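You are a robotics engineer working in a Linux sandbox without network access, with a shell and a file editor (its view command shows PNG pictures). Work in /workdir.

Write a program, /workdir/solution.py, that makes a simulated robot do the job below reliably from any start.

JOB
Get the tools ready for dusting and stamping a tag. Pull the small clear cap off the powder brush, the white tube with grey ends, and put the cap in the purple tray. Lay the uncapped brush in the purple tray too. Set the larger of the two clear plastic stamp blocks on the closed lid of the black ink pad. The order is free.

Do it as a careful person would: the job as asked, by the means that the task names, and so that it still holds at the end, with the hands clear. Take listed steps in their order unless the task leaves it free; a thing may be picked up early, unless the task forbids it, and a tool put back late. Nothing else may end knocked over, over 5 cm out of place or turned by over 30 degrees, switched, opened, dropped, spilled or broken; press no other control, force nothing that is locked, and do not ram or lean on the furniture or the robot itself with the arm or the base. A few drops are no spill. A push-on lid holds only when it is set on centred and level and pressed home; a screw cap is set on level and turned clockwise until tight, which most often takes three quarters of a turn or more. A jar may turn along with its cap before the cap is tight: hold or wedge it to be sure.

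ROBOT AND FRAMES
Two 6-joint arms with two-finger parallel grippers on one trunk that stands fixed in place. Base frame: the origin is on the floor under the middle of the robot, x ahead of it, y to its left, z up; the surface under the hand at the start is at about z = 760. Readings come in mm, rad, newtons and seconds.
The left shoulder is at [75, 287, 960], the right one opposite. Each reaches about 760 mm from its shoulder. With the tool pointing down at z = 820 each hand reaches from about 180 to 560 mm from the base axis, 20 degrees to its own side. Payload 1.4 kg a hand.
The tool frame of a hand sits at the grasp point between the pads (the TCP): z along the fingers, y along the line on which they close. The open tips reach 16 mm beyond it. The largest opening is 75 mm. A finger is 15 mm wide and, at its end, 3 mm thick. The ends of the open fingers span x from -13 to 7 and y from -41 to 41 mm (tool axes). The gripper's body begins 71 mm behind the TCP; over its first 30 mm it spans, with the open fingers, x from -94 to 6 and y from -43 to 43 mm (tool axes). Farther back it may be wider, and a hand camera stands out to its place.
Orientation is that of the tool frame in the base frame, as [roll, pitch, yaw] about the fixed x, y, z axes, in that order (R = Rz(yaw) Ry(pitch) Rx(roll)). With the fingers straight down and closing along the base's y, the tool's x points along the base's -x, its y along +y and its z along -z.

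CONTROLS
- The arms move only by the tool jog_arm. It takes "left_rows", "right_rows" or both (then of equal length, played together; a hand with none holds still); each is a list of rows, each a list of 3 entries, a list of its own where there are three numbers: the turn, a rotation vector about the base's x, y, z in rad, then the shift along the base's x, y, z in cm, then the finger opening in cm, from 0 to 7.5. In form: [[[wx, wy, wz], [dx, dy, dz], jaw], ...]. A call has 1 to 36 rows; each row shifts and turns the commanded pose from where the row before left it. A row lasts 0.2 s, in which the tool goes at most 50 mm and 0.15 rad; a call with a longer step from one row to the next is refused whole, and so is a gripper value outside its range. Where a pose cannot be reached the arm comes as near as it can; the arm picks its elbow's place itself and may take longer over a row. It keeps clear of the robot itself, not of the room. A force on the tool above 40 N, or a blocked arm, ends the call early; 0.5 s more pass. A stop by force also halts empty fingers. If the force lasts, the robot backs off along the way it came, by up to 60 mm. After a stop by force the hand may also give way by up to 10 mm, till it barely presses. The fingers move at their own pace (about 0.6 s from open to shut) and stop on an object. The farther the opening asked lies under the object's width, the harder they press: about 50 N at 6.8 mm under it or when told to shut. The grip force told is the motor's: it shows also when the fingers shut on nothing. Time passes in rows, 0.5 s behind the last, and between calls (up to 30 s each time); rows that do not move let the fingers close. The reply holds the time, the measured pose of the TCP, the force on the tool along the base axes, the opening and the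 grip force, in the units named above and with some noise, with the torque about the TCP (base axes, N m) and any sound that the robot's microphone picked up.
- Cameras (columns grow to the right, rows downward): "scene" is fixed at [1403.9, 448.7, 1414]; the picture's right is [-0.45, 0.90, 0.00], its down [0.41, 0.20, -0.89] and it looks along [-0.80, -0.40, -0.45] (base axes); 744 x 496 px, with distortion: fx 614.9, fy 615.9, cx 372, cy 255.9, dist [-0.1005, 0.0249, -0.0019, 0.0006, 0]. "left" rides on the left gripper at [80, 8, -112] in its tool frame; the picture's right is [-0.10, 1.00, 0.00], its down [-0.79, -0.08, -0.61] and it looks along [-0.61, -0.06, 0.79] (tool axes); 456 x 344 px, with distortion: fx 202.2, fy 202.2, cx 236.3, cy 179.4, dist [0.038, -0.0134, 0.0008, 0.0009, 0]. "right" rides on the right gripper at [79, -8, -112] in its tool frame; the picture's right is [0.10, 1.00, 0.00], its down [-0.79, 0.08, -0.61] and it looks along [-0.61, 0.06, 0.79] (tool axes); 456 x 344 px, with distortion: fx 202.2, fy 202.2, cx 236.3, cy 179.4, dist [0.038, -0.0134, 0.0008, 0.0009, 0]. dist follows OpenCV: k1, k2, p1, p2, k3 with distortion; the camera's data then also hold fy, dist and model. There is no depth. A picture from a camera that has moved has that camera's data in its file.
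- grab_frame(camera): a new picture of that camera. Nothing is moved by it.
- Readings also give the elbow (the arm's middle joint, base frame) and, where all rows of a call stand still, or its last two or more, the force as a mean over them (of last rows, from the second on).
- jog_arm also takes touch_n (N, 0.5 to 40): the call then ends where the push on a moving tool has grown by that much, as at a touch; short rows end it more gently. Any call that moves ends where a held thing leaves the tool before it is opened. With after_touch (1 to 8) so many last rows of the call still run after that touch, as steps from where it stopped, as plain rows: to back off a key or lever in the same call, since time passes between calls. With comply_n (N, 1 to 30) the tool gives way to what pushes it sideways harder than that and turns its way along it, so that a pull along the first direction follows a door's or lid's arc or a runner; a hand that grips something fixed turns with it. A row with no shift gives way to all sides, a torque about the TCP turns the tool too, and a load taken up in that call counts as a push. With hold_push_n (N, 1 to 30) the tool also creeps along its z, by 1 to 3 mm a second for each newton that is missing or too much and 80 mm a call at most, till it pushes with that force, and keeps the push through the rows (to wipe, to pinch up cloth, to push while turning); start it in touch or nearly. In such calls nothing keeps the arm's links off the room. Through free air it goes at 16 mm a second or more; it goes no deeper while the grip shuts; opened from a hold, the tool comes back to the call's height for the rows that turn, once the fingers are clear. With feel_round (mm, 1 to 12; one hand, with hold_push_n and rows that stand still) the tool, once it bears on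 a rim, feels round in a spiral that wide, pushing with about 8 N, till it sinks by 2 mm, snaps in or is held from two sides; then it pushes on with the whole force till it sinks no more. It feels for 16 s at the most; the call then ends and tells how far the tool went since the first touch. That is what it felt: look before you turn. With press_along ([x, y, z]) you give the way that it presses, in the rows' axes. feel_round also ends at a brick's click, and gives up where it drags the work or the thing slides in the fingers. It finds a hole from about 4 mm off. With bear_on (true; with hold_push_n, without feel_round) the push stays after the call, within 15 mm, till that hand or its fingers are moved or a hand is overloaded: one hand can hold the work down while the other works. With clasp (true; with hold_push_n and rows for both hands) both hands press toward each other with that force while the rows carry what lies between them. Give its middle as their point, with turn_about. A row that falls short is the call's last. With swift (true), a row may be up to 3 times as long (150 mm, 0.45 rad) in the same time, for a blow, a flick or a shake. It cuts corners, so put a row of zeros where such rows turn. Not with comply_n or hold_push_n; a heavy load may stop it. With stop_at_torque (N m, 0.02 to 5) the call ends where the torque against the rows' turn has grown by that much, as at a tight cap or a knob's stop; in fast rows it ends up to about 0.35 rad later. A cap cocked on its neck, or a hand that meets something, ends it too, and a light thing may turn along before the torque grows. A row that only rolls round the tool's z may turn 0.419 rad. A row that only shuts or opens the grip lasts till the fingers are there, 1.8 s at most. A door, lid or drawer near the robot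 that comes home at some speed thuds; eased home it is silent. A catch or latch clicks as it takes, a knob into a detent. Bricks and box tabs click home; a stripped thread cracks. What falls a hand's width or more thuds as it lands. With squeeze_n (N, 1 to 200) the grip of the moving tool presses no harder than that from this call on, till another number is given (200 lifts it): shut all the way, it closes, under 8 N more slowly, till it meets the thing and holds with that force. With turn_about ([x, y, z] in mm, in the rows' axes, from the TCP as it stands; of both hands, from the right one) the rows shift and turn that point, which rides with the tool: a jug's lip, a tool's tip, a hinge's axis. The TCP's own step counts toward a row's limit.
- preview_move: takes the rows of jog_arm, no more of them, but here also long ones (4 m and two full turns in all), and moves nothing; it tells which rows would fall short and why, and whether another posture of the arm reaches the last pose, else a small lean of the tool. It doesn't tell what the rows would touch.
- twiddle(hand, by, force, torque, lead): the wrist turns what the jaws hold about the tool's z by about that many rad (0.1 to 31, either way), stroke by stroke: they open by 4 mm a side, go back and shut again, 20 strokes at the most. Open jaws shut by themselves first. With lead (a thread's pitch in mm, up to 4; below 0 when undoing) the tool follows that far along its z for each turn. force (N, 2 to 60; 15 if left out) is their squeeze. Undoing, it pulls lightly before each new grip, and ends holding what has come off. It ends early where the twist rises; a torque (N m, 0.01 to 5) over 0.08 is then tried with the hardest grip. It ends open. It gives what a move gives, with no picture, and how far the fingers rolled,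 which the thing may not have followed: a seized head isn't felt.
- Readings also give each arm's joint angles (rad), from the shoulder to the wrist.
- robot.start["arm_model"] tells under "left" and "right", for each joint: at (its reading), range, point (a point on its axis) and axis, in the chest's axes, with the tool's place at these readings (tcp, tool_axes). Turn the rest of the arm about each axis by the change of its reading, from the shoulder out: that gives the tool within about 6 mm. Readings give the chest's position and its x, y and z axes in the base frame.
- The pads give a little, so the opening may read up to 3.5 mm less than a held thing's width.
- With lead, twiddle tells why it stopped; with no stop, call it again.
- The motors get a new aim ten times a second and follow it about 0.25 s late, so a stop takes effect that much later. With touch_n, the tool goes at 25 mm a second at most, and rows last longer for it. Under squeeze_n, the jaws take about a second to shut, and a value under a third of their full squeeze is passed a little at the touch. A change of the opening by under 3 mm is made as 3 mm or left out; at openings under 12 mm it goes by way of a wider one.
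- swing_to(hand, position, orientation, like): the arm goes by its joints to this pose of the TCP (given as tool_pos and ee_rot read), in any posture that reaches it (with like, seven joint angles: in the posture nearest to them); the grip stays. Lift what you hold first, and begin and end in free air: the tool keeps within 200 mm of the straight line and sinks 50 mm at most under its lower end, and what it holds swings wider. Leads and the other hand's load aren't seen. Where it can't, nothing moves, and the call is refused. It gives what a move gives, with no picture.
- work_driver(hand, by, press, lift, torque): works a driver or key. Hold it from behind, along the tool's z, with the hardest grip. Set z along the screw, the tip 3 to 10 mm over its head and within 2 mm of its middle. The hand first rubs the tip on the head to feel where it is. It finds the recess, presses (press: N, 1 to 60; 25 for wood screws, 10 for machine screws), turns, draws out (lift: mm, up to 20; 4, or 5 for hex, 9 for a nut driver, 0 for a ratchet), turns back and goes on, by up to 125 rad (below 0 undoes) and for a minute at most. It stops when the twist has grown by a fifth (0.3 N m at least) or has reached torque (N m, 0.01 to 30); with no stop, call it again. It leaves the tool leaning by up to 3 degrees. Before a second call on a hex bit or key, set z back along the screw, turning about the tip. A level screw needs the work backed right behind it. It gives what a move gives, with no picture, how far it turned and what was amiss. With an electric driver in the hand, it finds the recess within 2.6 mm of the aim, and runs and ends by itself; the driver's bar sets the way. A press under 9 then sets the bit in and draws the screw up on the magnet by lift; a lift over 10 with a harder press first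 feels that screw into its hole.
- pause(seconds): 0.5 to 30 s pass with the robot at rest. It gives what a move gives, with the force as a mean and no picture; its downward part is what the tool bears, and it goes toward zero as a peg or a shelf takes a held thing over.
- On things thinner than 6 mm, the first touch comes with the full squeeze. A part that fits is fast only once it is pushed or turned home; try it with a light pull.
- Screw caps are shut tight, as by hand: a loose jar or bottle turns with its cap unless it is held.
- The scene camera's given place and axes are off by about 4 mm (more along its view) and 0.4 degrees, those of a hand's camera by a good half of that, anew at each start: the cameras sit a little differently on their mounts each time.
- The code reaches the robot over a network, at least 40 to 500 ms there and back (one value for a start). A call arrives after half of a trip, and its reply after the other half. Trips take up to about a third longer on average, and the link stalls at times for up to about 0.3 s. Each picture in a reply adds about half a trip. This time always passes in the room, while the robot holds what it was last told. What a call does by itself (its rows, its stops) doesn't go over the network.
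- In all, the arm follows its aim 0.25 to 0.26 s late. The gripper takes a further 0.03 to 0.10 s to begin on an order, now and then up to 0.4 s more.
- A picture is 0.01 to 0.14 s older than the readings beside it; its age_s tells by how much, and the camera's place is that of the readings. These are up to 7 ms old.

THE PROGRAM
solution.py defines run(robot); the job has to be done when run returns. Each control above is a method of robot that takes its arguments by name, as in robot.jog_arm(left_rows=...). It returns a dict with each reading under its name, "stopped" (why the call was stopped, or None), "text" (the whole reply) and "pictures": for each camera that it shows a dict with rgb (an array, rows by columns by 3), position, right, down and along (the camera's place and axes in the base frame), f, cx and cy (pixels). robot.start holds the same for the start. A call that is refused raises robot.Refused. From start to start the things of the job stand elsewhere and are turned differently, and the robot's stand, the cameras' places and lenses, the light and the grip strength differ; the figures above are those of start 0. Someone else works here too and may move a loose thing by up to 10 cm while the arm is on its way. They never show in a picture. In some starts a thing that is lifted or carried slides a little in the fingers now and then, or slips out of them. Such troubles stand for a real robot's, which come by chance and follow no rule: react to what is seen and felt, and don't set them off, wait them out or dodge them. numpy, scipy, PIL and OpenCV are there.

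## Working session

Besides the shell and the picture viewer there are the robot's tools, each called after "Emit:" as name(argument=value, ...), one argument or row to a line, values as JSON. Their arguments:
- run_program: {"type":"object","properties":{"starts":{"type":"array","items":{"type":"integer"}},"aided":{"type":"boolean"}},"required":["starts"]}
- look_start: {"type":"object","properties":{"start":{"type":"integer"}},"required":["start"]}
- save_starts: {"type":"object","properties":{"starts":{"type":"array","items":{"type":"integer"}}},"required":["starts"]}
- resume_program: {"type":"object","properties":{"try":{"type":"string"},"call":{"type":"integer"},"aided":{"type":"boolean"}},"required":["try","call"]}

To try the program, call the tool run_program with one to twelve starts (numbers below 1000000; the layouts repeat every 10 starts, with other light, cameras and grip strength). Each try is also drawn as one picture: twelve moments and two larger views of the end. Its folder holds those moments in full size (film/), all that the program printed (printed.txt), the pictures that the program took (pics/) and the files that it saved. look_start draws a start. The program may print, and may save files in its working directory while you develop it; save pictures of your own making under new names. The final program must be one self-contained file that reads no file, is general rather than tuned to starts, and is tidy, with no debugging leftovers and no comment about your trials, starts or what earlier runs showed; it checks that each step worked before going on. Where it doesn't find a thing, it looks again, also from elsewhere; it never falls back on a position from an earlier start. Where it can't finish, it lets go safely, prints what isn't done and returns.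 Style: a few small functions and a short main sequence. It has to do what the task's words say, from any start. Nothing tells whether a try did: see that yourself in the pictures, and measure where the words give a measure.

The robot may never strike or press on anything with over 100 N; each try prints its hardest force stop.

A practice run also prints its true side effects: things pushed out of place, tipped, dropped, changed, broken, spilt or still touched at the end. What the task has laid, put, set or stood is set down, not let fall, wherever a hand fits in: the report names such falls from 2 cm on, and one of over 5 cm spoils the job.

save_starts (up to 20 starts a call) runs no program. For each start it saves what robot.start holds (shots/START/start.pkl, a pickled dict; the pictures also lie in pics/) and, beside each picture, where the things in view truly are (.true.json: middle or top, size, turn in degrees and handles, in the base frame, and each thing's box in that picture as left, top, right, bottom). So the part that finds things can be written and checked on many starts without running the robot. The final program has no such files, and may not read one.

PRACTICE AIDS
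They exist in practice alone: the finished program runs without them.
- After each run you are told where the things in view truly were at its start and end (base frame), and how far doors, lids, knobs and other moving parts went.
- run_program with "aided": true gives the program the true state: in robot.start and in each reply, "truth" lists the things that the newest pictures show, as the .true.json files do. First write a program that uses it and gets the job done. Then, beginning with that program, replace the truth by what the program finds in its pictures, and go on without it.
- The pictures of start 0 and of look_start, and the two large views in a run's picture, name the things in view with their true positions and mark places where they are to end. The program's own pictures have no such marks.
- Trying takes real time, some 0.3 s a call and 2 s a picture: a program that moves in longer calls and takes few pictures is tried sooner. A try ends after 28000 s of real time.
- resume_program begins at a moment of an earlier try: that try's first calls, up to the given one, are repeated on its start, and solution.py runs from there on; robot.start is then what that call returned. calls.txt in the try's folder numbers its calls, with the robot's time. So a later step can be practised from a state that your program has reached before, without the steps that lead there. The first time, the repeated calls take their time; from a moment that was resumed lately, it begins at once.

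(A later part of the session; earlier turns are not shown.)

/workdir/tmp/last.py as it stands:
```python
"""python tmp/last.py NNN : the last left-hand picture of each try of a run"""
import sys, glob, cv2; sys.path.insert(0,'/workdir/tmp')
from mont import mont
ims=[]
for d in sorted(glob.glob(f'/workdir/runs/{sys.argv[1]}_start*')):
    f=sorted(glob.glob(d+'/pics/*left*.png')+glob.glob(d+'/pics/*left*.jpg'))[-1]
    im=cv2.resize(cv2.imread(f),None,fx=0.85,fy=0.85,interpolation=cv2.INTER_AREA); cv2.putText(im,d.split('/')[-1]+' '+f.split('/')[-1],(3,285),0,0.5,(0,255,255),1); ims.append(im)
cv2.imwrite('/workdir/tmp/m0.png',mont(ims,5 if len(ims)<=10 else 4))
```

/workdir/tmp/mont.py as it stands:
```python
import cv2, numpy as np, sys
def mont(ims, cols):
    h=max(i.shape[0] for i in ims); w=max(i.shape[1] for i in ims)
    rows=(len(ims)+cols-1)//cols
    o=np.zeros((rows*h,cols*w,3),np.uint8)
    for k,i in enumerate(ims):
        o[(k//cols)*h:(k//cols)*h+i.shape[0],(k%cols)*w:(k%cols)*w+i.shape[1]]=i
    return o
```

View /workdir/tmp/m0.png

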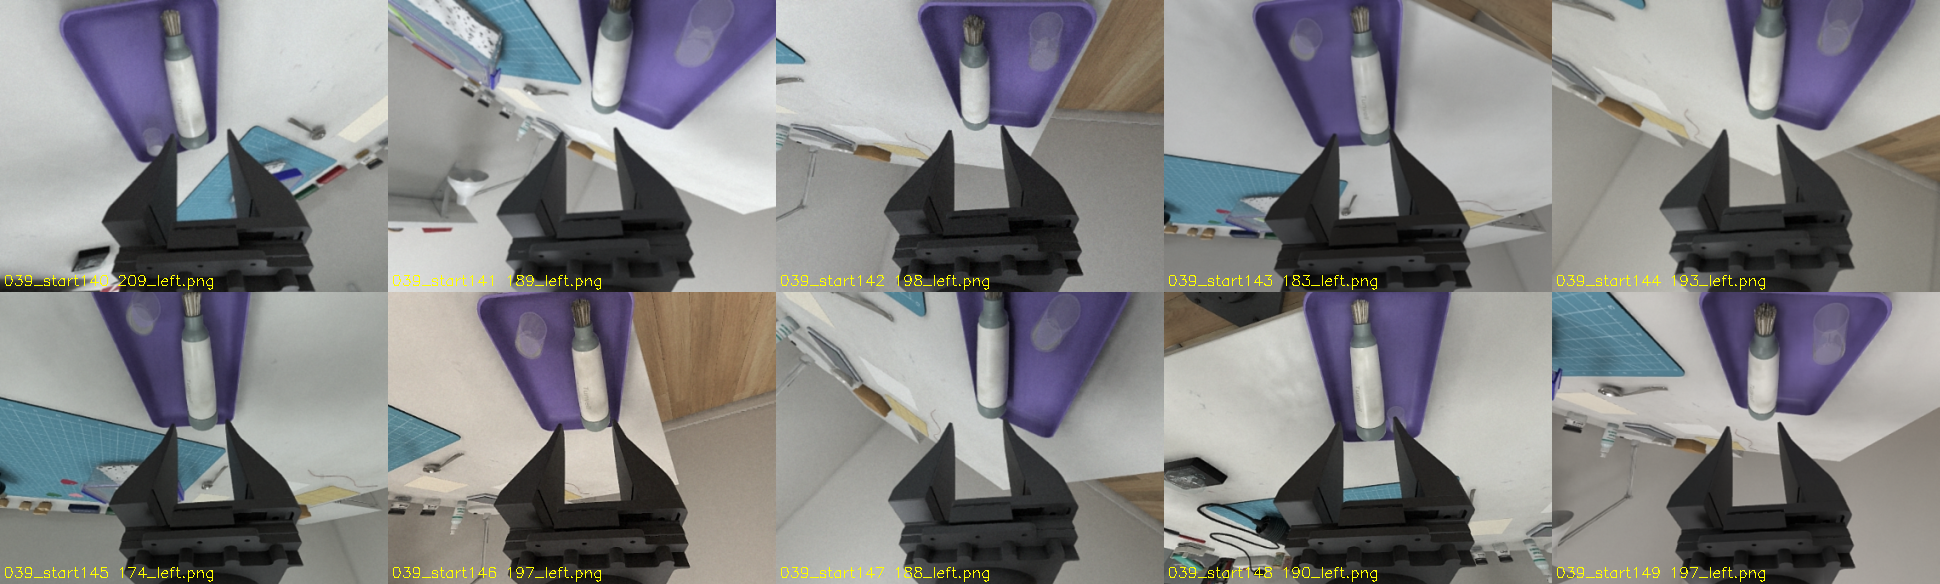

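Emit:
run_program(
  starts=[150,151,152,153,154,155,156,157,158,159],
)

```text
start 150: the program ran to its end; ended at 248 s after 143 calls; force stops 0; side effects: none; picture: runs/040_start150/film.png
truly, at the start (base frame, mm): anti-static powder brush middle [472.0, -137.0, 776.0], turned -143.0 degrees; powder tray top [607.0, 162.0, 763.0], turned 84.0 degrees; large clear stamp middle [394.0, -18.0, 766.0], turned 178.0 degrees; ink pad lid middle [290.0, -191.0, 772.0], turned -135.0 degrees; gel pen middle [162.0, -621.0, 764.0], turned -137.0 degrees; heat tool cord middle [399.0, -616.0, 768.0]; tweezer arm middle [489.0, -485.0, 768.0], turned to -0.0 degrees (shut 0.0, open 4.0); cross-lock tweezers middle [507.0, -493.0, 770.0], turned -51.0 degrees; gel pen middle [226.0, -704.0, 764.0], turned -128.0 degrees; heat tool middle [539.0, -397.0, 792.0], turned -35.0 degrees; watermark ink pad middle [290.0, -191.0, 767.0], turned -135.0 degrees; heat tool switch middle [531.0, -357.0, 792.0], turned to -0.0 degrees (shut 0.0, open -22.0); card strip middle [35.0, -672.0, 760.0], turned -132.0 degrees; card strip middle [81.0, -718.0, 760.0], turned -137.0 degrees; wire stand middle [593.0, -435.0, 773.0], turned to -0.0 degrees (shut 0.0, open 62.0); brush cap middle [494.0, -187.0, 774.0], turned -143.0 degrees
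truly, at the end (base frame, mm): anti-static powder brush middle [621.0, 168.0, 779.0], turned 152.0 degrees; powder tray top [609.0, 161.0, 763.0], turned 83.0 degrees; large clear stamp middle [286.0, -192.0, 784.0], turned -165.0 degrees; ink pad lid middle [290.0, -191.0, 772.0], turned -135.0 degrees; watermark ink pad middle [290.0, -191.0, 767.0], turned -135.0 degrees; heat tool switch middle [531.0, -357.0, 792.0], turned to -0.0 degrees (shut 0.0, open -22.0); heat tool middle [539.0, -397.0, 792.0], turned -35.0 degrees; tweezer arm middle [489.0, -485.0, 768.0], turned to -0.0 degrees (shut 0.0, open 4.0); cross-lock tweezers middle [507.0, -493.0, 770.0], turned -51.0 degrees; gel pen middle [162.0, -621.0, 764.0], turned -137.0 degrees; heat tool cord middle [399.0, -616.0, 768.0]; wire stand middle [593.0, -435.0, 773.0], turned to -0.0 degrees (shut 0.0, open 62.0); gel pen middle [226.0, -704.0, 764.0], turned -128.0 degrees; card strip middle [35.0, -672.0, 760.0], turned -132.0 degrees; brush cap middle [576.0, 116.0, 778.0], turned -42.0 degrees; card strip middle [81.0, -718.0, 760.0], turned -137.0 degrees
truly, parts that move: tweezer arm turns from 0 (shut) to 4 (open) degrees: -0 at the start, -0 to -0 on the way, -0 at the end; heat tool switch turns from 0 (shut) to -22 (open) degrees: -0 at the start, -0 to -0 on the way, -0 at the end; wire stand turns from 0 (shut) to 62 (open) degrees: -0 at the start, -0 to -0 on the way, -0 at the end; left powder box latch turns from 0 (shut) to 100 (open) degrees: -0 at the start, -0 to -0 on the way, -0 at the end; right powder box latch turns from 0 (shut) to 100 (open) degrees: -0 at the start, -0 to -0 on the way, -0 at the end

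start 151: the program ran to its end; ended at 235 s after 154 calls; force stops 0; side effects: none; picture: runs/040_start151/film.png
truly, at the start (base frame, mm): anti-static powder brush middle [542.0, -137.0, 776.0], turned -143.0 degrees; powder tray top [682.0, 103.0, 763.0], turned 21.0 degrees; large clear stamp middle [257.0, -128.0, 766.0], turned -96.0 degrees; ink pad lid middle [361.0, -191.0, 772.0], turned -135.0 degrees; watermark ink pad middle [361.0, -191.0, 767.0], turned -135.0 degrees; brush cap middle [565.0, -187.0, 774.0], turned -143.0 degrees; heat tool switch middle [602.0, -357.0, 792.0], turned to -0.0 degrees (shut 0.0, open -22.0)
truly, at the end (base frame, mm): anti-static powder brush middle [693.0, 82.0, 779.0], turned 142.0 degrees; powder tray top [687.0, 107.0, 763.0], turned 21.0 degrees; large clear stamp middle [355.0, -191.0, 784.0], turned -96.0 degrees; ink pad lid middle [356.0, -189.0, 772.0], turned -135.0 degrees; watermark ink pad middle [356.0, -189.0, 767.0], turned -135.0 degrees; gel pen middle [233.0, -621.0, 764.0], turned -137.0 degrees; heat tool cord middle [470.0, -616.0, 768.0]; tweezer arm middle [560.0, -485.0, 768.0], turned to -0.0 degrees (shut 0.0, open 4.0); cross-lock tweezers middle [577.0, -493.0, 770.0], turned -51.0 degrees; heat tool middle [610.0, -397.0, 792.0], turned -35.0 degrees; heat tool switch middle [602.0, -357.0, 792.0], turned to -0.0 degrees (shut 0.0, open -22.0); gel pen middle [296.0, -705.0, 764.0], turned -128.0 degrees; card strip middle [106.0, -672.0, 760.0], turned -132.0 degrees; card strip middle [152.0, -718.0, 760.0], turned -137.0 degrees; wire stand middle [663.0, -435.0, 773.0], turned to -0.0 degrees (shut 0.0, open 62.0)
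truly, parts that move: heat tool switch turns from 0 (shut) to -22 (open) degrees: -0 at the start, -0 to -0 on the way, -0 at the end; tweezer arm turns from 0 (shut) to 4 (open) degrees: -0 at the start, -0 to -0 on the way, -0 at the end; wire stand turns from 0 (shut) to 62 (open) degrees: -0 at the start, -0 to -0 on the way, -0 at the end; right powder box latch turns from 0 (shut) to 100 (open) degrees: -0 at the start, -0 to -0 on the way, -0 at the end; left powder box latch turns from 0 (shut) to 100 (open) degrees: -0 at the start, -0 to -0 on the way, -0 at the end

start 152: the program ran to its end; ended at 274 s after 188 calls; force stops 0; side effects: none; picture: runs/040_start152/film.png
truly, at the start (base frame, mm): anti-static powder brush middle [542.0, -137.0, 776.0], turned -143.0 degrees; powder tray top [636.0, 232.0, 763.0], turned 42.0 degrees; large clear stamp middle [397.0, -76.0, 766.0], turned 100.0 degrees; ink pad lid middle [361.0, -191.0, 772.0], turned -135.0 degrees; gel pen middle [233.0, -621.0, 764.0], turned -137.0 degrees; gel pen middle [296.0, -704.0, 764.0], turned -128.0 degrees; heat tool cord middle [470.0, -616.0, 768.0]; card strip middle [106.0, -672.0, 760.0], turned -132.0 degrees; card strip middle [152.0, -718.0, 760.0], turned -137.0 degrees; watermark ink pad middle [361.0, -191.0, 767.0], turned -135.0 degrees; tweezer arm middle [560.0, -485.0, 768.0], turned to -0.0 degrees (shut 0.0, open 4.0); cross-lock tweezers middle [577.0, -493.0, 770.0], turned -51.0 degrees; heat tool middle [610.0, -397.0, 792.0], turned -35.0 degrees; heat tool switch middle [602.0, -357.0, 792.0], turned to -0.0 degrees (shut 0.0, open -22.0); powder tray middle [636.0, 232.0, 770.0], turned 42.0 degrees; punch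 lever middle [318.0, -855.0, 818.0], turned to -0.0 degrees (shut 0.0, open 18.0)
truly, at the end (base frame, mm): anti-static powder brush middle [637.0, 201.0, 785.0], turned -41.0 degrees; powder tray top [639.0, 232.0, 763.0], turned 42.0 degrees; large clear stamp middle [359.0, -190.0, 784.0], turned 104.0 degrees; ink pad lid middle [361.0, -191.0, 772.0], turned -135.0 degrees; watermark ink pad middle [361.0, -191.0, 767.0], turned -135.0 degrees; gel pen middle [233.0, -621.0, 764.0], turned -137.0 degrees; tweezer arm middle [560.0, -485.0, 768.0], turned to -0.0 degrees (shut 0.0, open 4.0); heat tool cord middle [470.0, -616.0, 768.0]; cross-lock tweezers middle [577.0, -493.0, 770.0], turned -51.0 degrees; heat tool middle [610.0, -397.0, 792.0], turned -35.0 degrees; heat tool switch middle [602.0, -357.0, 792.0], turned to -0.0 degrees (shut 0.0, open -22.0); gel pen middle [296.0, -704.0, 764.0], turned -128.0 degrees; card strip middle [106.0, -672.0, 760.0], turned -132.0 degrees; brush cap middle [579.0, 219.0, 778.0], turned -23.0 degrees; card strip middle [152.0, -718.0, 760.0], turned -137.0 degrees; wire stand middle [663.0, -435.0, 773.0], turned to -0.0 degrees (shut 0.0, open 62.0)
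truly, parts that move: tweezer arm turns from 0 (shut) to 4 (open) degrees: -0 at the start, -0 to -0 on the way, -0 at the end; heat tool switch turns from 0 (shut) to -22 (open) degrees: -0 at the start, -0 to -0 on the way, -0 at the end; punch lever turns from 0 (shut) to 18 (open) degrees: -0 at the start, -0 to -0 on the way, -0 at the end; right powder box latch turns from 0 (shut) to 100 (open) degrees: -0 at the start, -0 to -0 on the way, -0 at the end; wire stand turns from 0 (shut) to 62 (open) degrees: -0 at the start, -0 to -0 on the way, -0 at the end; left powder box latch turns from 0 (shut) to 100 (open) degrees: -0 at the start, -0 to -0 on the way, -0 at the end
Setback while trying to set the large stamp on the ink pad: the large stamp is not where it was

start 153: the program ran to its end; ended at 244 s after 163 calls; force stops 0; side effects: none; picture: runs/040_start153/film.png
truly, at the start (base frame, mm): anti-static powder brush middle [472.0, -137.0, 776.0], turned -143.0 degrees; powder tray top [532.0, 168.0, 763.0], turned -21.0 degrees; large clear stamp middle [369.0, 47.0, 766.0], turned -142.0 degrees; ink pad lid middle [290.0, -191.0, 772.0], turned -135.0 degrees; gel pen middle [162.0, -621.0, 764.0], turned -137.0 degrees; powder tray middle [532.0, 168.0, 770.0], turned -21.0 degrees; heat tool cord middle [399.0, -616.0, 768.0]; tweezer arm middle [489.0, -485.0, 768.0], turned to -0.0 degrees (shut 0.0, open 4.0); cross-lock tweezers middle [507.0, -493.0, 770.0], turned -51.0 degrees; gel pen middle [226.0, -704.0, 764.0], turned -128.0 degrees; heat tool middle [539.0, -397.0, 792.0], turned -35.0 degrees; heat tool switch middle [531.0, -357.0, 792.0], turned to -0.0 degrees (shut 0.0, open -22.0); watermark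 ink pad middle [290.0, -191.0, 767.0], turned -135.0 degrees; card strip middle [35.0, -672.0, 760.0], turned -132.0 degrees; card strip middle [81.0, -718.0, 760.0], turned -137.0 degrees; wire stand middle [593.0, -435.0, 773.0], turned to -0.0 degrees (shut 0.0, open 62.0)
truly, at the end (base frame, mm): anti-static powder brush middle [526.0, 158.0, 779.0], turned 93.0 degrees; powder tray top [532.0, 168.0, 763.0], turned -21.0 degrees; large clear stamp middle [286.0, -192.0, 784.0], turned -149.0 degrees; ink pad lid middle [290.0, -191.0, 772.0], turned -135.0 degrees; watermark ink pad middle [290.0, -191.0, 767.0], turned -135.0 degrees; tweezer arm middle [489.0, -485.0, 768.0], turned to -0.0 degrees (shut 0.0, open 4.0); heat tool middle [539.0, -397.0, 792.0], turned -35.0 degrees; heat tool switch middle [531.0, -357.0, 792.0], turned to -0.0 degrees (shut 0.0, open -22.0); cross-lock tweezers middle [507.0, -493.0, 770.0], turned -51.0 degrees; gel pen middle [162.0, -621.0, 764.0], turned -137.0 degrees; heat tool cord middle [399.0, -616.0, 768.0]; brush cap middle [492.0, 214.0, 778.0], turned -82.0 degrees; wire stand middle [593.0, -435.0, 773.0], turned to -0.0 degrees (shut 0.0, open 62.0); gel pen middle [226.0, -704.0, 764.0], turned -128.0 degrees; powder tray middle [532.0, 168.0, 770.0], turned -21.0 degrees; card strip middle [35.0, -672.0, 760.0], turned -132.0 degrees
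truly, parts that move: tweezer arm turns from 0 (shut) to 4 (open) degrees: -0 at the start, -0 to -0 on the way, -0 at the end; heat tool switch turns from 0 (shut) to -22 (open) degrees: -0 at the start, -0 to -0 on the way, -0 at the end; wire stand turns from 0 (shut) to 62 (open) degrees: -0 at the start, -0 to -0 on the way, -0 at the end; left powder box latch turns from 0 (shut) to 100 (open) degrees: -0 at the start, -0 to -0 on the way, -0 at the end; right powder box latch turns from 0 (shut) to 100 (open) degrees: -0 at the start, -0 to -0 on the way, -0 at the end

start 154: the program ran to its end; ended at 244 s after 174 calls; force stops 0; side effects: none; picture: runs/040_start154/film.png
truly, at the start (base frame, mm): anti-static powder brush middle [542.0, -66.0, 776.0], turned -143.0 degrees; powder tray top [662.0, 228.0, 763.0], turned 59.0 degrees; large clear stamp middle [392.0, 82.0, 766.0], turned 131.0 degrees; ink pad lid middle [361.0, -120.0, 772.0], turned -135.0 degrees; watermark ink pad middle [361.0, -120.0, 767.0], turned -135.0 degrees; brush cap middle [565.0, -116.0, 774.0], turned -143.0 degrees; powder tray middle [662.0, 228.0, 770.0], turned 59.0 degrees; heat tool switch middle [602.0, -286.0, 792.0], turned to -0.0 degrees (shut 0.0, open -22.0)
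truly, at the end (base frame, mm): anti-static powder brush middle [677.0, 213.0, 779.0], turned -50.0 degrees; powder tray top [666.0, 228.0, 763.0], turned 59.0 degrees; large clear stamp middle [360.0, -125.0, 784.0], turned 131.0 degrees; ink pad lid middle [363.0, -126.0, 772.0], turned -135.0 degrees; gel pen middle [233.0, -550.0, 764.0], turned -137.0 degrees; heat tool cord middle [470.0, -545.0, 768.0]; watermark ink pad middle [363.0, -126.0, 767.0], turned -135.0 degrees; gel pen middle [296.0, -634.0, 764.0], turned -128.0 degrees; card strip middle [106.0, -601.0, 760.0], turned -132.0 degrees; tweezer arm middle [560.0, -414.0, 768.0], turned to -0.0 degrees (shut 0.0, open 4.0); cross-lock tweezers middle [577.0, -422.0, 770.0], turned -51.0 degrees; card strip middle [152.0, -647.0, 760.0], turned -137.0 degrees; heat tool middle [610.0, -326.0, 792.0], turned -35.0 degrees; heat tool switch middle [602.0, -286.0, 792.0], turned to -0.0 degrees (shut 0.0, open -22.0); brush cap middle [616.0, 198.0, 778.0], turned -26.0 degrees; wire stand middle [663.0, -364.0, 773.0], turned to -0.0 degrees (shut 0.0, open 62.0)
truly, parts that move: heat tool switch turns from 0 (shut) to -22 (open) degrees: -0 at the start, -0 to -0 on the way, -0 at the end; tweezer arm turns from 0 (shut) to 4 (open) degrees: -0 at the start, -0 to -0 on the way, -0 at the end; wire stand turns from 0 (shut) to 62 (open) degrees: -0 at the start, -0 to -0 on the way, -0 at the end; right powder box latch turns from 0 (shut) to 100 (open) degrees: -0 at the start, -0 to -0 on the way, -0 at the end; left powder box latch turns from 0 (shut) to 100 (open) degrees: -0 at the start, -0 to -0 on the way, -0 at the end; punch lever turns from 0 (shut) to 18 (open) degrees: -0 at the start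, -0 to -0 on the way, -0 at the end

start 155: the program ran to its end; ended at 221 s after 149 calls; force stops 0; side effects: none; picture: runs/040_start155/film.png
truly, at the start (base frame, mm): anti-static powder brush middle [472.0, -66.0, 776.0], turned -143.0 degrees; powder tray top [540.0, 130.0, 763.0], turned 162.0 degrees; large clear stamp middle [267.0, 26.0, 766.0], turned -31.0 degrees; ink pad lid middle [290.0, -120.0, 772.0], turned -135.0 degrees; gel pen middle [162.0, -550.0, 764.0], turned -137.0 degrees; heat tool cord middle [399.0, -545.0, 768.0]; powder tray middle [540.0, 130.0, 770.0], turned 162.0 degrees; gel pen middle [226.0, -634.0, 764.0], turned -128.0 degrees; tweezer arm middle [489.0, -414.0, 768.0], turned to -0.0 degrees (shut 0.0, open 4.0); cross-lock tweezers middle [507.0, -422.0, 770.0], turned -51.0 degrees; card strip middle [81.0, -647.0, 760.0], turned -137.0 degrees; heat tool middle [539.0, -326.0, 792.0], turned -35.0 degrees; card strip middle [35.0, -601.0, 760.0], turned -132.0 degrees; punch lever middle [247.0, -785.0, 818.0], turned to -0.0 degrees (shut 0.0, open 18.0); watermark ink pad middle [290.0, -120.0, 767.0], turned -135.0 degrees; heat tool switch middle [531.0, -286.0, 792.0], turned to -0.0 degrees (shut 0.0, open -22.0)
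truly, at the end (base frame, mm): anti-static powder brush middle [547.0, 143.0, 779.0], turned 95.0 degrees; powder tray top [540.0, 130.0, 763.0], turned 162.0 degrees; large clear stamp middle [294.0, -120.0, 784.0], turned -31.0 degrees; ink pad lid middle [292.0, -121.0, 772.0], turned -135.0 degrees; gel pen middle [162.0, -550.0, 764.0], turned -137.0 degrees; heat tool cord middle [399.0, -545.0, 768.0]; tweezer arm middle [489.0, -414.0, 768.0], turned to -0.0 degrees (shut 0.0, open 4.0); cross-lock tweezers middle [507.0, -422.0, 770.0], turned -51.0 degrees; heat tool middle [539.0, -326.0, 792.0], turned -35.0 degrees; watermark ink pad middle [292.0, -121.0, 767.0], turned -135.0 degrees; heat tool switch middle [531.0, -286.0, 792.0], turned to -0.0 degrees (shut 0.0, open -22.0); gel pen middle [226.0, -634.0, 764.0], turned -128.0 degrees; wire stand middle [593.0, -364.0, 773.0], turned to -0.0 degrees (shut 0.0, open 62.0); card strip middle [35.0, -601.0, 760.0], turned -132.0 degrees; card strip middle [81.0, -647.0, 760.0], turned -137.0 degrees; brush cap middle [485.0, 123.0, 778.0], turned -86.0 degrees
truly, parts that move: tweezer arm turns from 0 (shut) to 4 (open) degrees: -0 at the start, -0 to -0 on the way, -0 at the end; punch lever turns from 0 (shut) to 18 (open) degrees: -0 at the start, -0 to -0 on the way, -0 at the end; heat tool switch turns from 0 (shut) to -22 (open) degrees: -0 at the start, -0 to -0 on the way, -0 at the end; wire stand turns from 0 (shut) to 62 (open) degrees: -0 at the start, -0 to -0 on the way, -0 at the end; right powder box latch turns from 0 (shut) to 100 (open) degrees: -0 at the start, -0 to -0 on the way, -0 at the end; left powder box latch turns from 0 (shut) to 100 (open) degrees: -0 at the start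, -0 to -0 on the way, -0 at the end

start 156: the program ran to its end; ended at 244 s after 151 calls; force stops 0; side effects: none; picture: runs/040_start156/film.png
truly, at the start (base frame, mm): anti-static powder brush middle [507.0, -102.0, 776.0], turned -143.0 degrees; powder tray top [589.0, 244.0, 763.0], turned -159.0 degrees; large clear stamp middle [366.0, 47.0, 766.0], turned 91.0 degrees; ink pad lid middle [325.0, -155.0, 772.0], turned -135.0 degrees; gel pen middle [197.0, -585.0, 764.0], turned -137.0 degrees; heat tool cord middle [434.0, -581.0, 768.0]; gel pen middle [261.0, -669.0, 764.0], turned -128.0 degrees; tweezer arm middle [525.0, -450.0, 768.0], turned to -0.0 degrees (shut 0.0, open 4.0); cross-lock tweezers middle [542.0, -458.0, 770.0], turned -51.0 degrees; powder tray middle [589.0, 244.0, 770.0], turned -159.0 degrees; card strip middle [71.0, -636.0, 760.0], turned -132.0 degrees; heat tool middle [575.0, -362.0, 792.0], turned -35.0 degrees; card strip middle [117.0, -682.0, 760.0], turned -137.0 degrees; watermark ink pad middle [325.0, -155.0, 767.0], turned -135.0 degrees; heat tool switch middle [566.0, -321.0, 792.0], turned to -0.0 degrees (shut 0.0, open -22.0); punch lever middle [283.0, -820.0, 818.0], turned to -0.0 degrees (shut 0.0, open 18.0)
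truly, at the end (base frame, mm): anti-static powder brush middle [584.0, 256.0, 779.0], turned 134.0 degrees; powder tray top [590.0, 244.0, 763.0], turned -159.0 degrees; large clear stamp middle [321.0, -154.0, 784.0], turned 95.0 degrees; ink pad lid middle [325.0, -155.0, 772.0], turned -135.0 degrees; gel pen middle [197.0, -585.0, 764.0], turned -137.0 degrees; watermark ink pad middle [325.0, -155.0, 767.0], turned -135.0 degrees; heat tool cord middle [434.0, -581.0, 768.0]; tweezer arm middle [525.0, -450.0, 768.0], turned to -0.0 degrees (shut 0.0, open 4.0); cross-lock tweezers middle [542.0, -458.0, 770.0], turned -51.0 degrees; heat tool middle [575.0, -362.0, 792.0], turned -35.0 degrees; heat tool switch middle [566.0, -321.0, 792.0], turned to -0.0 degrees (shut 0.0, open -22.0); gel pen middle [261.0, -669.0, 764.0], turned -128.0 degrees; brush cap middle [551.0, 206.0, 778.0], turned -61.0 degrees; card strip middle [71.0, -636.0, 760.0], turned -132.0 degrees; card strip middle [117.0, -682.0, 760.0], turned -137.0 degrees; powder tray middle [590.0, 244.0, 770.0], turned -159.0 degrees
truly, parts that move: tweezer arm turns from 0 (shut) to 4 (open) degrees: -0 at the start, -0 to -0 on the way, -0 at the end; heat tool switch turns from 0 (shut) to -22 (open) degrees: -0 at the start, -0 to -0 on the way, -0 at the end; punch lever turns from 0 (shut) to 18 (open) degrees: -0 at the start, -0 to -0 on the way, -0 at the end; left powder box latch turns from 0 (shut) to 100 (open) degrees: -0 at the start, -0 to -0 on the way, -0 at the end; wire stand turns from 0 (shut) to 62 (open) degrees: -0 at the start, -0 to -0 on the way, -0 at the end; right powder box latch turns from 0 (shut) to 100 (open) degrees: -0 at the start, -0 to -0 on the way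, -0 at the end

start 157: the program ran to its end; ended at 269 s after 165 calls; force stops 0; side effects: none; picture: runs/040_start157/film.png
truly, at the start (base frame, mm): anti-static powder brush middle [507.0, -173.0, 776.0], turned -143.0 degrees; powder tray top [655.0, 92.0, 763.0], turned -116.0 degrees; large clear stamp middle [237.0, -139.0, 766.0], turned 121.0 degrees; ink pad lid middle [325.0, -226.0, 772.0], turned -135.0 degrees; watermark ink pad middle [325.0, -226.0, 767.0], turned -135.0 degrees; brush cap middle [529.0, -222.0, 774.0], turned -143.0 degrees; heat tool switch middle [566.0, -392.0, 792.0], turned to -0.0 degrees (shut 0.0, open -22.0); heat tool middle [575.0, -432.0, 792.0], turned -35.0 degrees; cross-lock tweezers middle [542.0, -528.0, 770.0], turned -51.0 degrees; tweezer arm middle [525.0, -520.0, 768.0], turned to -0.0 degrees (shut 0.0, open 4.0); powder tray middle [655.0, 92.0, 770.0], turned -116.0 degrees
truly, at the end (base frame, mm): anti-static powder brush middle [675.0, 77.0, 779.0], turned -48.0 degrees; powder tray top [656.0, 92.0, 763.0], turned -116.0 degrees; large clear stamp middle [326.0, -229.0, 784.0], turned 121.0 degrees; ink pad lid middle [325.0, -226.0, 772.0], turned -135.0 degrees; watermark ink pad middle [325.0, -226.0, 767.0], turned -135.0 degrees; heat tool switch middle [566.0, -392.0, 792.0], turned to -0.0 degrees (shut 0.0, open -22.0); heat tool middle [575.0, -432.0, 792.0], turned -35.0 degrees; gel pen middle [197.0, -656.0, 764.0], turned -137.0 degrees; heat tool cord middle [434.0, -651.0, 768.0]; gel pen middle [261.0, -740.0, 764.0], turned -128.0 degrees; wire stand middle [628.0, -470.0, 773.0], turned to -0.0 degrees (shut 0.0, open 62.0); card strip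 middle [71.0, -707.0, 760.0], turned -132.0 degrees; card strip middle [117.0, -753.0, 760.0], turned -137.0 degrees
truly, parts that move: heat tool switch turns from 0 (shut) to -22 (open) degrees: -0 at the start, -0 to -0 on the way, -0 at the end; tweezer arm turns from 0 (shut) to 4 (open) degrees: -0 at the start, -0 to -0 on the way, -0 at the end; wire stand turns from 0 (shut) to 62 (open) degrees: -0 at the start, -0 to -0 on the way, -0 at the end; right powder box latch turns from 0 (shut) to 100 (open) degrees: -0 at the start, -0 to -0 on the way, -0 at the end; left powder box latch turns from 0 (shut) to 100 (open) degrees: -0 at the start, -0 to -0 on the way, -0 at the end

start 158: the program ran to its end; ended at 258 s after 194 calls; force stops 0; side effects: none; picture: runs/040_start158/film.png
truly, at the start (base frame, mm): anti-static powder brush middle [507.0, -102.0, 776.0], turned -143.0 degrees; powder tray top [517.0, 173.0, 763.0], turned 125.0 degrees; large clear stamp middle [254.0, -90.0, 766.0], turned -107.0 degrees; ink pad lid middle [325.0, -155.0, 772.0], turned -135.0 degrees; gel pen middle [197.0, -585.0, 764.0], turned -137.0 degrees; heat tool cord middle [434.0, -581.0, 768.0]; gel pen middle [261.0, -669.0, 764.0], turned -128.0 degrees; powder tray middle [517.0, 173.0, 770.0], turned 125.0 degrees; card strip middle [71.0, -636.0, 760.0], turned -132.0 degrees; watermark ink pad middle [325.0, -155.0, 767.0], turned -135.0 degrees; tweezer arm middle [525.0, -450.0, 768.0], turned to -0.0 degrees (shut 0.0, open 4.0); card strip middle [117.0, -682.0, 760.0], turned -137.0 degrees; cross-lock tweezers middle [542.0, -458.0, 770.0], turned -51.0 degrees; heat tool middle [575.0, -362.0, 792.0], turned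 -35.0 degrees; heat tool switch middle [566.0, -321.0, 792.0], turned to -0.0 degrees (shut 0.0, open -22.0); brush cap middle [529.0, -151.0, 774.0], turned -143.0 degrees
truly, at the end (base frame, mm): anti-static powder brush middle [511.0, 175.0, 779.0], turned 44.0 degrees; powder tray top [517.0, 173.0, 763.0], turned 125.0 degrees; large clear stamp middle [320.0, -156.0, 784.0], turned -104.0 degrees; ink pad lid middle [325.0, -155.0, 772.0], turned -135.0 degrees; gel pen middle [197.0, -585.0, 764.0], turned -137.0 degrees; watermark ink pad middle [325.0, -155.0, 767.0], turned -135.0 degrees; heat tool cord middle [434.0, -581.0, 768.0]; tweezer arm middle [525.0, -450.0, 768.0], turned to -0.0 degrees (shut 0.0, open 4.0); cross-lock tweezers middle [542.0, -458.0, 770.0], turned -51.0 degrees; heat tool middle [575.0, -362.0, 792.0], turned -35.0 degrees; heat tool switch middle [566.0, -321.0, 792.0], turned to -0.0 degrees (shut 0.0, open -22.0); gel pen middle [261.0, -669.0, 764.0], turned -128.0 degrees; powder tray middle [517.0, 173.0, 770.0], turned 125.0 degrees; card strip middle [71.0, -636.0, 760.0], turned -132.0 degrees; card strip middle [117.0, -682.0, 760.0], turned -137.0 degrees; wire stand middle [628.0, -400.0, 773.0], turned to -0.0 degrees (shut 0.0, open 62.0)
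truly, parts that move: tweezer arm turns from 0 (shut) to 4 (open) degrees: -0 at the start, -0 to -0 on the way, -0 at the end; heat tool switch turns from 0 (shut) to -22 (open) degrees: -0 at the start, -0 to -0 on the way, -0 at the end; punch lever turns from 0 (shut) to 18 (open) degrees: -0 at the start, -0 to -0 on the way, -0 at the end; wire stand turns from 0 (shut) to 62 (open) degrees: -0 at the start, -0 to -0 on the way, -0 at the end; right powder box latch turns from 0 (shut) to 100 (open) degrees: -0 at the start, -0 to -0 on the way, -0 at the end; left powder box latch turns from 0 (shut) to 100 (open) degrees: -0 at the start, -0 to -0 on the way, -0 at the end
Setback while trying to set the large stamp on the ink pad: the right hand stopped in row 5 (right hand): the held thing left the tool; the commanded pose is now the measured one

start 159: the program ran to its end; ended at 223 s after 157 calls; force stops 0; side effects: none; picture: runs/040_start159/film.png
truly, at the start (base frame, mm): anti-static powder brush middle [472.0, -137.0, 776.0], turned -143.0 degrees; powder tray top [626.0, 128.0, 763.0], turned -145.0 degrees; large clear stamp middle [386.0, 28.0, 766.0], turned 72.0 degrees; ink pad lid middle [290.0, -191.0, 772.0], turned -135.0 degrees; gel pen middle [162.0, -621.0, 764.0], turned -137.0 degrees; heat tool cord middle [399.0, -616.0, 768.0]; gel pen middle [226.0, -704.0, 764.0], turned -128.0 degrees; tweezer arm middle [489.0, -485.0, 768.0], turned to -0.0 degrees (shut 0.0, open 4.0); cross-lock tweezers middle [507.0, -493.0, 770.0], turned -51.0 degrees; watermark ink pad middle [290.0, -191.0, 767.0], turned -135.0 degrees; heat tool middle [539.0, -397.0, 792.0], turned -35.0 degrees; powder tray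 middle [626.0, 128.0, 770.0], turned -145.0 degrees; heat tool switch middle [531.0, -357.0, 792.0], turned to -0.0 degrees (shut 0.0, open -22.0); card strip middle [35.0, -672.0, 760.0], turned -132.0 degrees; card strip middle [81.0, -718.0, 760.0], turned -137.0 degrees; brush cap middle [494.0, -187.0, 774.0], turned -143.0 degrees
truly, at the end (base frame, mm): anti-static powder brush middle [631.0, 110.0, 779.0], turned -177.0 degrees; powder tray top [628.0, 130.0, 763.0], turned -145.0 degrees; large clear stamp middle [283.0, -192.0, 784.0], turned 77.0 degrees; ink pad lid middle [290.0, -191.0, 772.0], turned -135.0 degrees; watermark ink pad middle [290.0, -191.0, 767.0], turned -135.0 degrees; tweezer arm middle [489.0, -485.0, 768.0], turned to -0.0 degrees (shut 0.0, open 4.0); cross-lock tweezers middle [507.0, -493.0, 770.0], turned -51.0 degrees; heat tool middle [539.0, -397.0, 792.0], turned -35.0 degrees; heat tool switch middle [531.0, -357.0, 792.0], turned to -0.0 degrees (shut 0.0, open -22.0); gel pen middle [162.0, -621.0, 764.0], turned -137.0 degrees; heat tool cord middle [399.0, -616.0, 768.0]; wire stand middle [593.0, -435.0, 773.0], turned to -0.0 degrees (shut 0.0, open 62.0); gel pen middle [226.0, -704.0, 764.0], turned -128.0 degrees; card strip middle [35.0, -672.0, 760.0], turned -132.0 degrees; card strip middle [81.0, -718.0, 760.0], turned -137.0 degrees; brush cap middle [569.0, 128.0, 778.0], turned -45.0 degrees
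truly, parts that move: tweezer arm turns from 0 (shut) to 4 (open) degrees: -0 at the start, -0 to -0 on the way, -0 at the end; heat tool switch turns from 0 (shut) to -22 (open) degrees: -0 at the start, -0 to -0 on the way, -0 at the end; wire stand turns from 0 (shut) to 62 (open) degrees: -0 at the start, -0 to -0 on the way, -0 at the end; punch lever turns from 0 (shut) to 18 (open) degrees: -0 at the start, -0 to -0 on the way, -0 at the end; left powder box latch turns from 0 (shut) to 100 (open) degrees: -0 at the start, -0 to -0 on the way, -0 at the end; right powder box latch turns from 0 (shut) to 100 (open) degrees: -0 at the start, -0 to -0 on the way, -0 at the end
```

```bash
cd /workdir && md5sum solution.py && OMP_NUM_THREADS=1 python tmp/last.py 040 && ls runs | tail -12
```

```text
848fa4c4a7ac2897228587a8486e19a4  solution.py
039_start148
039_start149
040_start150
040_start151
040_start152
040_start153
040_start154
040_start155
040_start156
040_start157
040_start158
040_start159
```

View /workdir/tmp/m0.png

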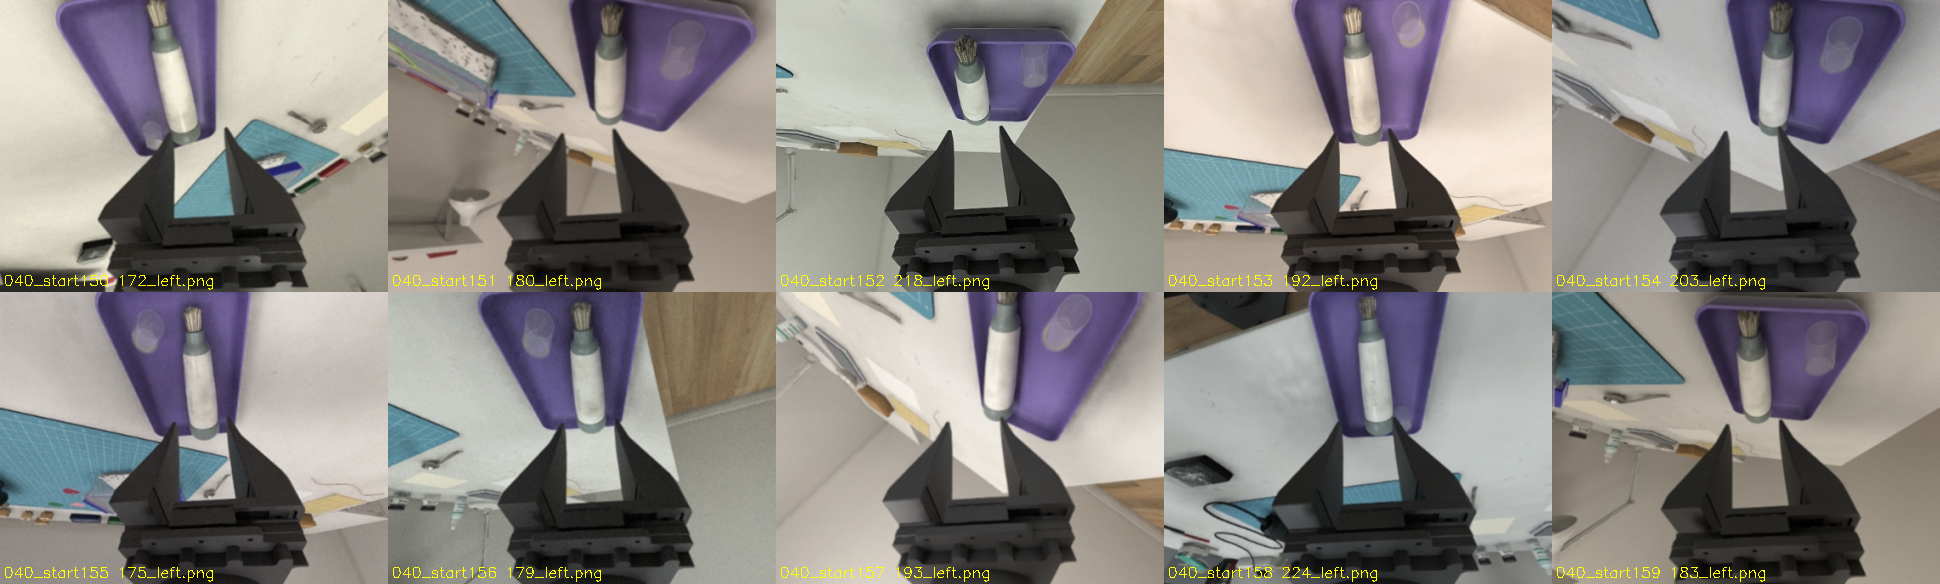

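```bash
cd /workdir && ls runs/040_start152 runs/040_start152/film && cat runs/040_start152/printed.txt && tail -40 runs/040_start152/calls.txt && ls runs/040_start152/pics | tail -30
```

```text
runs/040_start152:
calls.txt
film
film.png
pics
printed.txt
solution.py

runs/040_start152/film:
00_0s.png
01_13s.png
02_29s.png
03_57s.png
04_76s.png
05_92s.png
06_111s.png
07_134s.png
08_162s.png
09_203s.png
10_242s.png
11_274s.png
Setback while trying to set the large stamp on the ink pad: the large stamp is not where it was
149 214.5 s jog_arm
150 218.9 s jog_arm
151 219.0 s grab_frame
152 224.0 s jog_arm
153 224.8 s jog_arm
154 225.6 s jog_arm
155 225.6 s grab_frame
156 230.3 s jog_arm
157 230.4 s grab_frame
158 235.4 s jog_arm
159 236.2 s jog_arm
160 237.4 s jog_arm
161 238.2 s jog_arm
162 239.0 s jog_arm
163 239.7 s jog_arm
164 240.5 s jog_arm
165 242.5 s jog_arm
166 243.6 s pause
167 245.0 s jog_arm
168 246.0 s pause
169 246.1 s grab_frame
170 252.2 s jog_arm
171 252.2 s grab_frame
172 254.5 s jog_arm
173 255.3 s jog_arm
174 256.1 s jog_arm
175 256.1 s grab_frame
176 258.2 s jog_arm
177 259.0 s jog_arm
178 259.8 s jog_arm
179 260.5 s jog_arm
180 261.5 s jog_arm
181 262.3 s jog_arm
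182 263.1 s jog_arm
183 263.8 s jog_arm
184 265.2 s jog_arm
185 266.6 s jog_arm
186 267.6 s jog_arm
187 267.6 s grab_frame
188 274.0 s jog_arm
114_left.json
114_left.png
116_left.json
116_left.png
118_left.json
118_left.png
121_left.json
121_left.png
134_left.json
134_left.png
136_left.json
136_left.png
151_left.json
151_left.png
155_right.json
155_right.png
179_left.json
179_left.png
183_left.json
183_left.png
186_left.json
186_left.png
199_left.json
199_left.png
201_left.json
201_left.png
206_left.json
206_left.png
218_left.json
218_left.png
```

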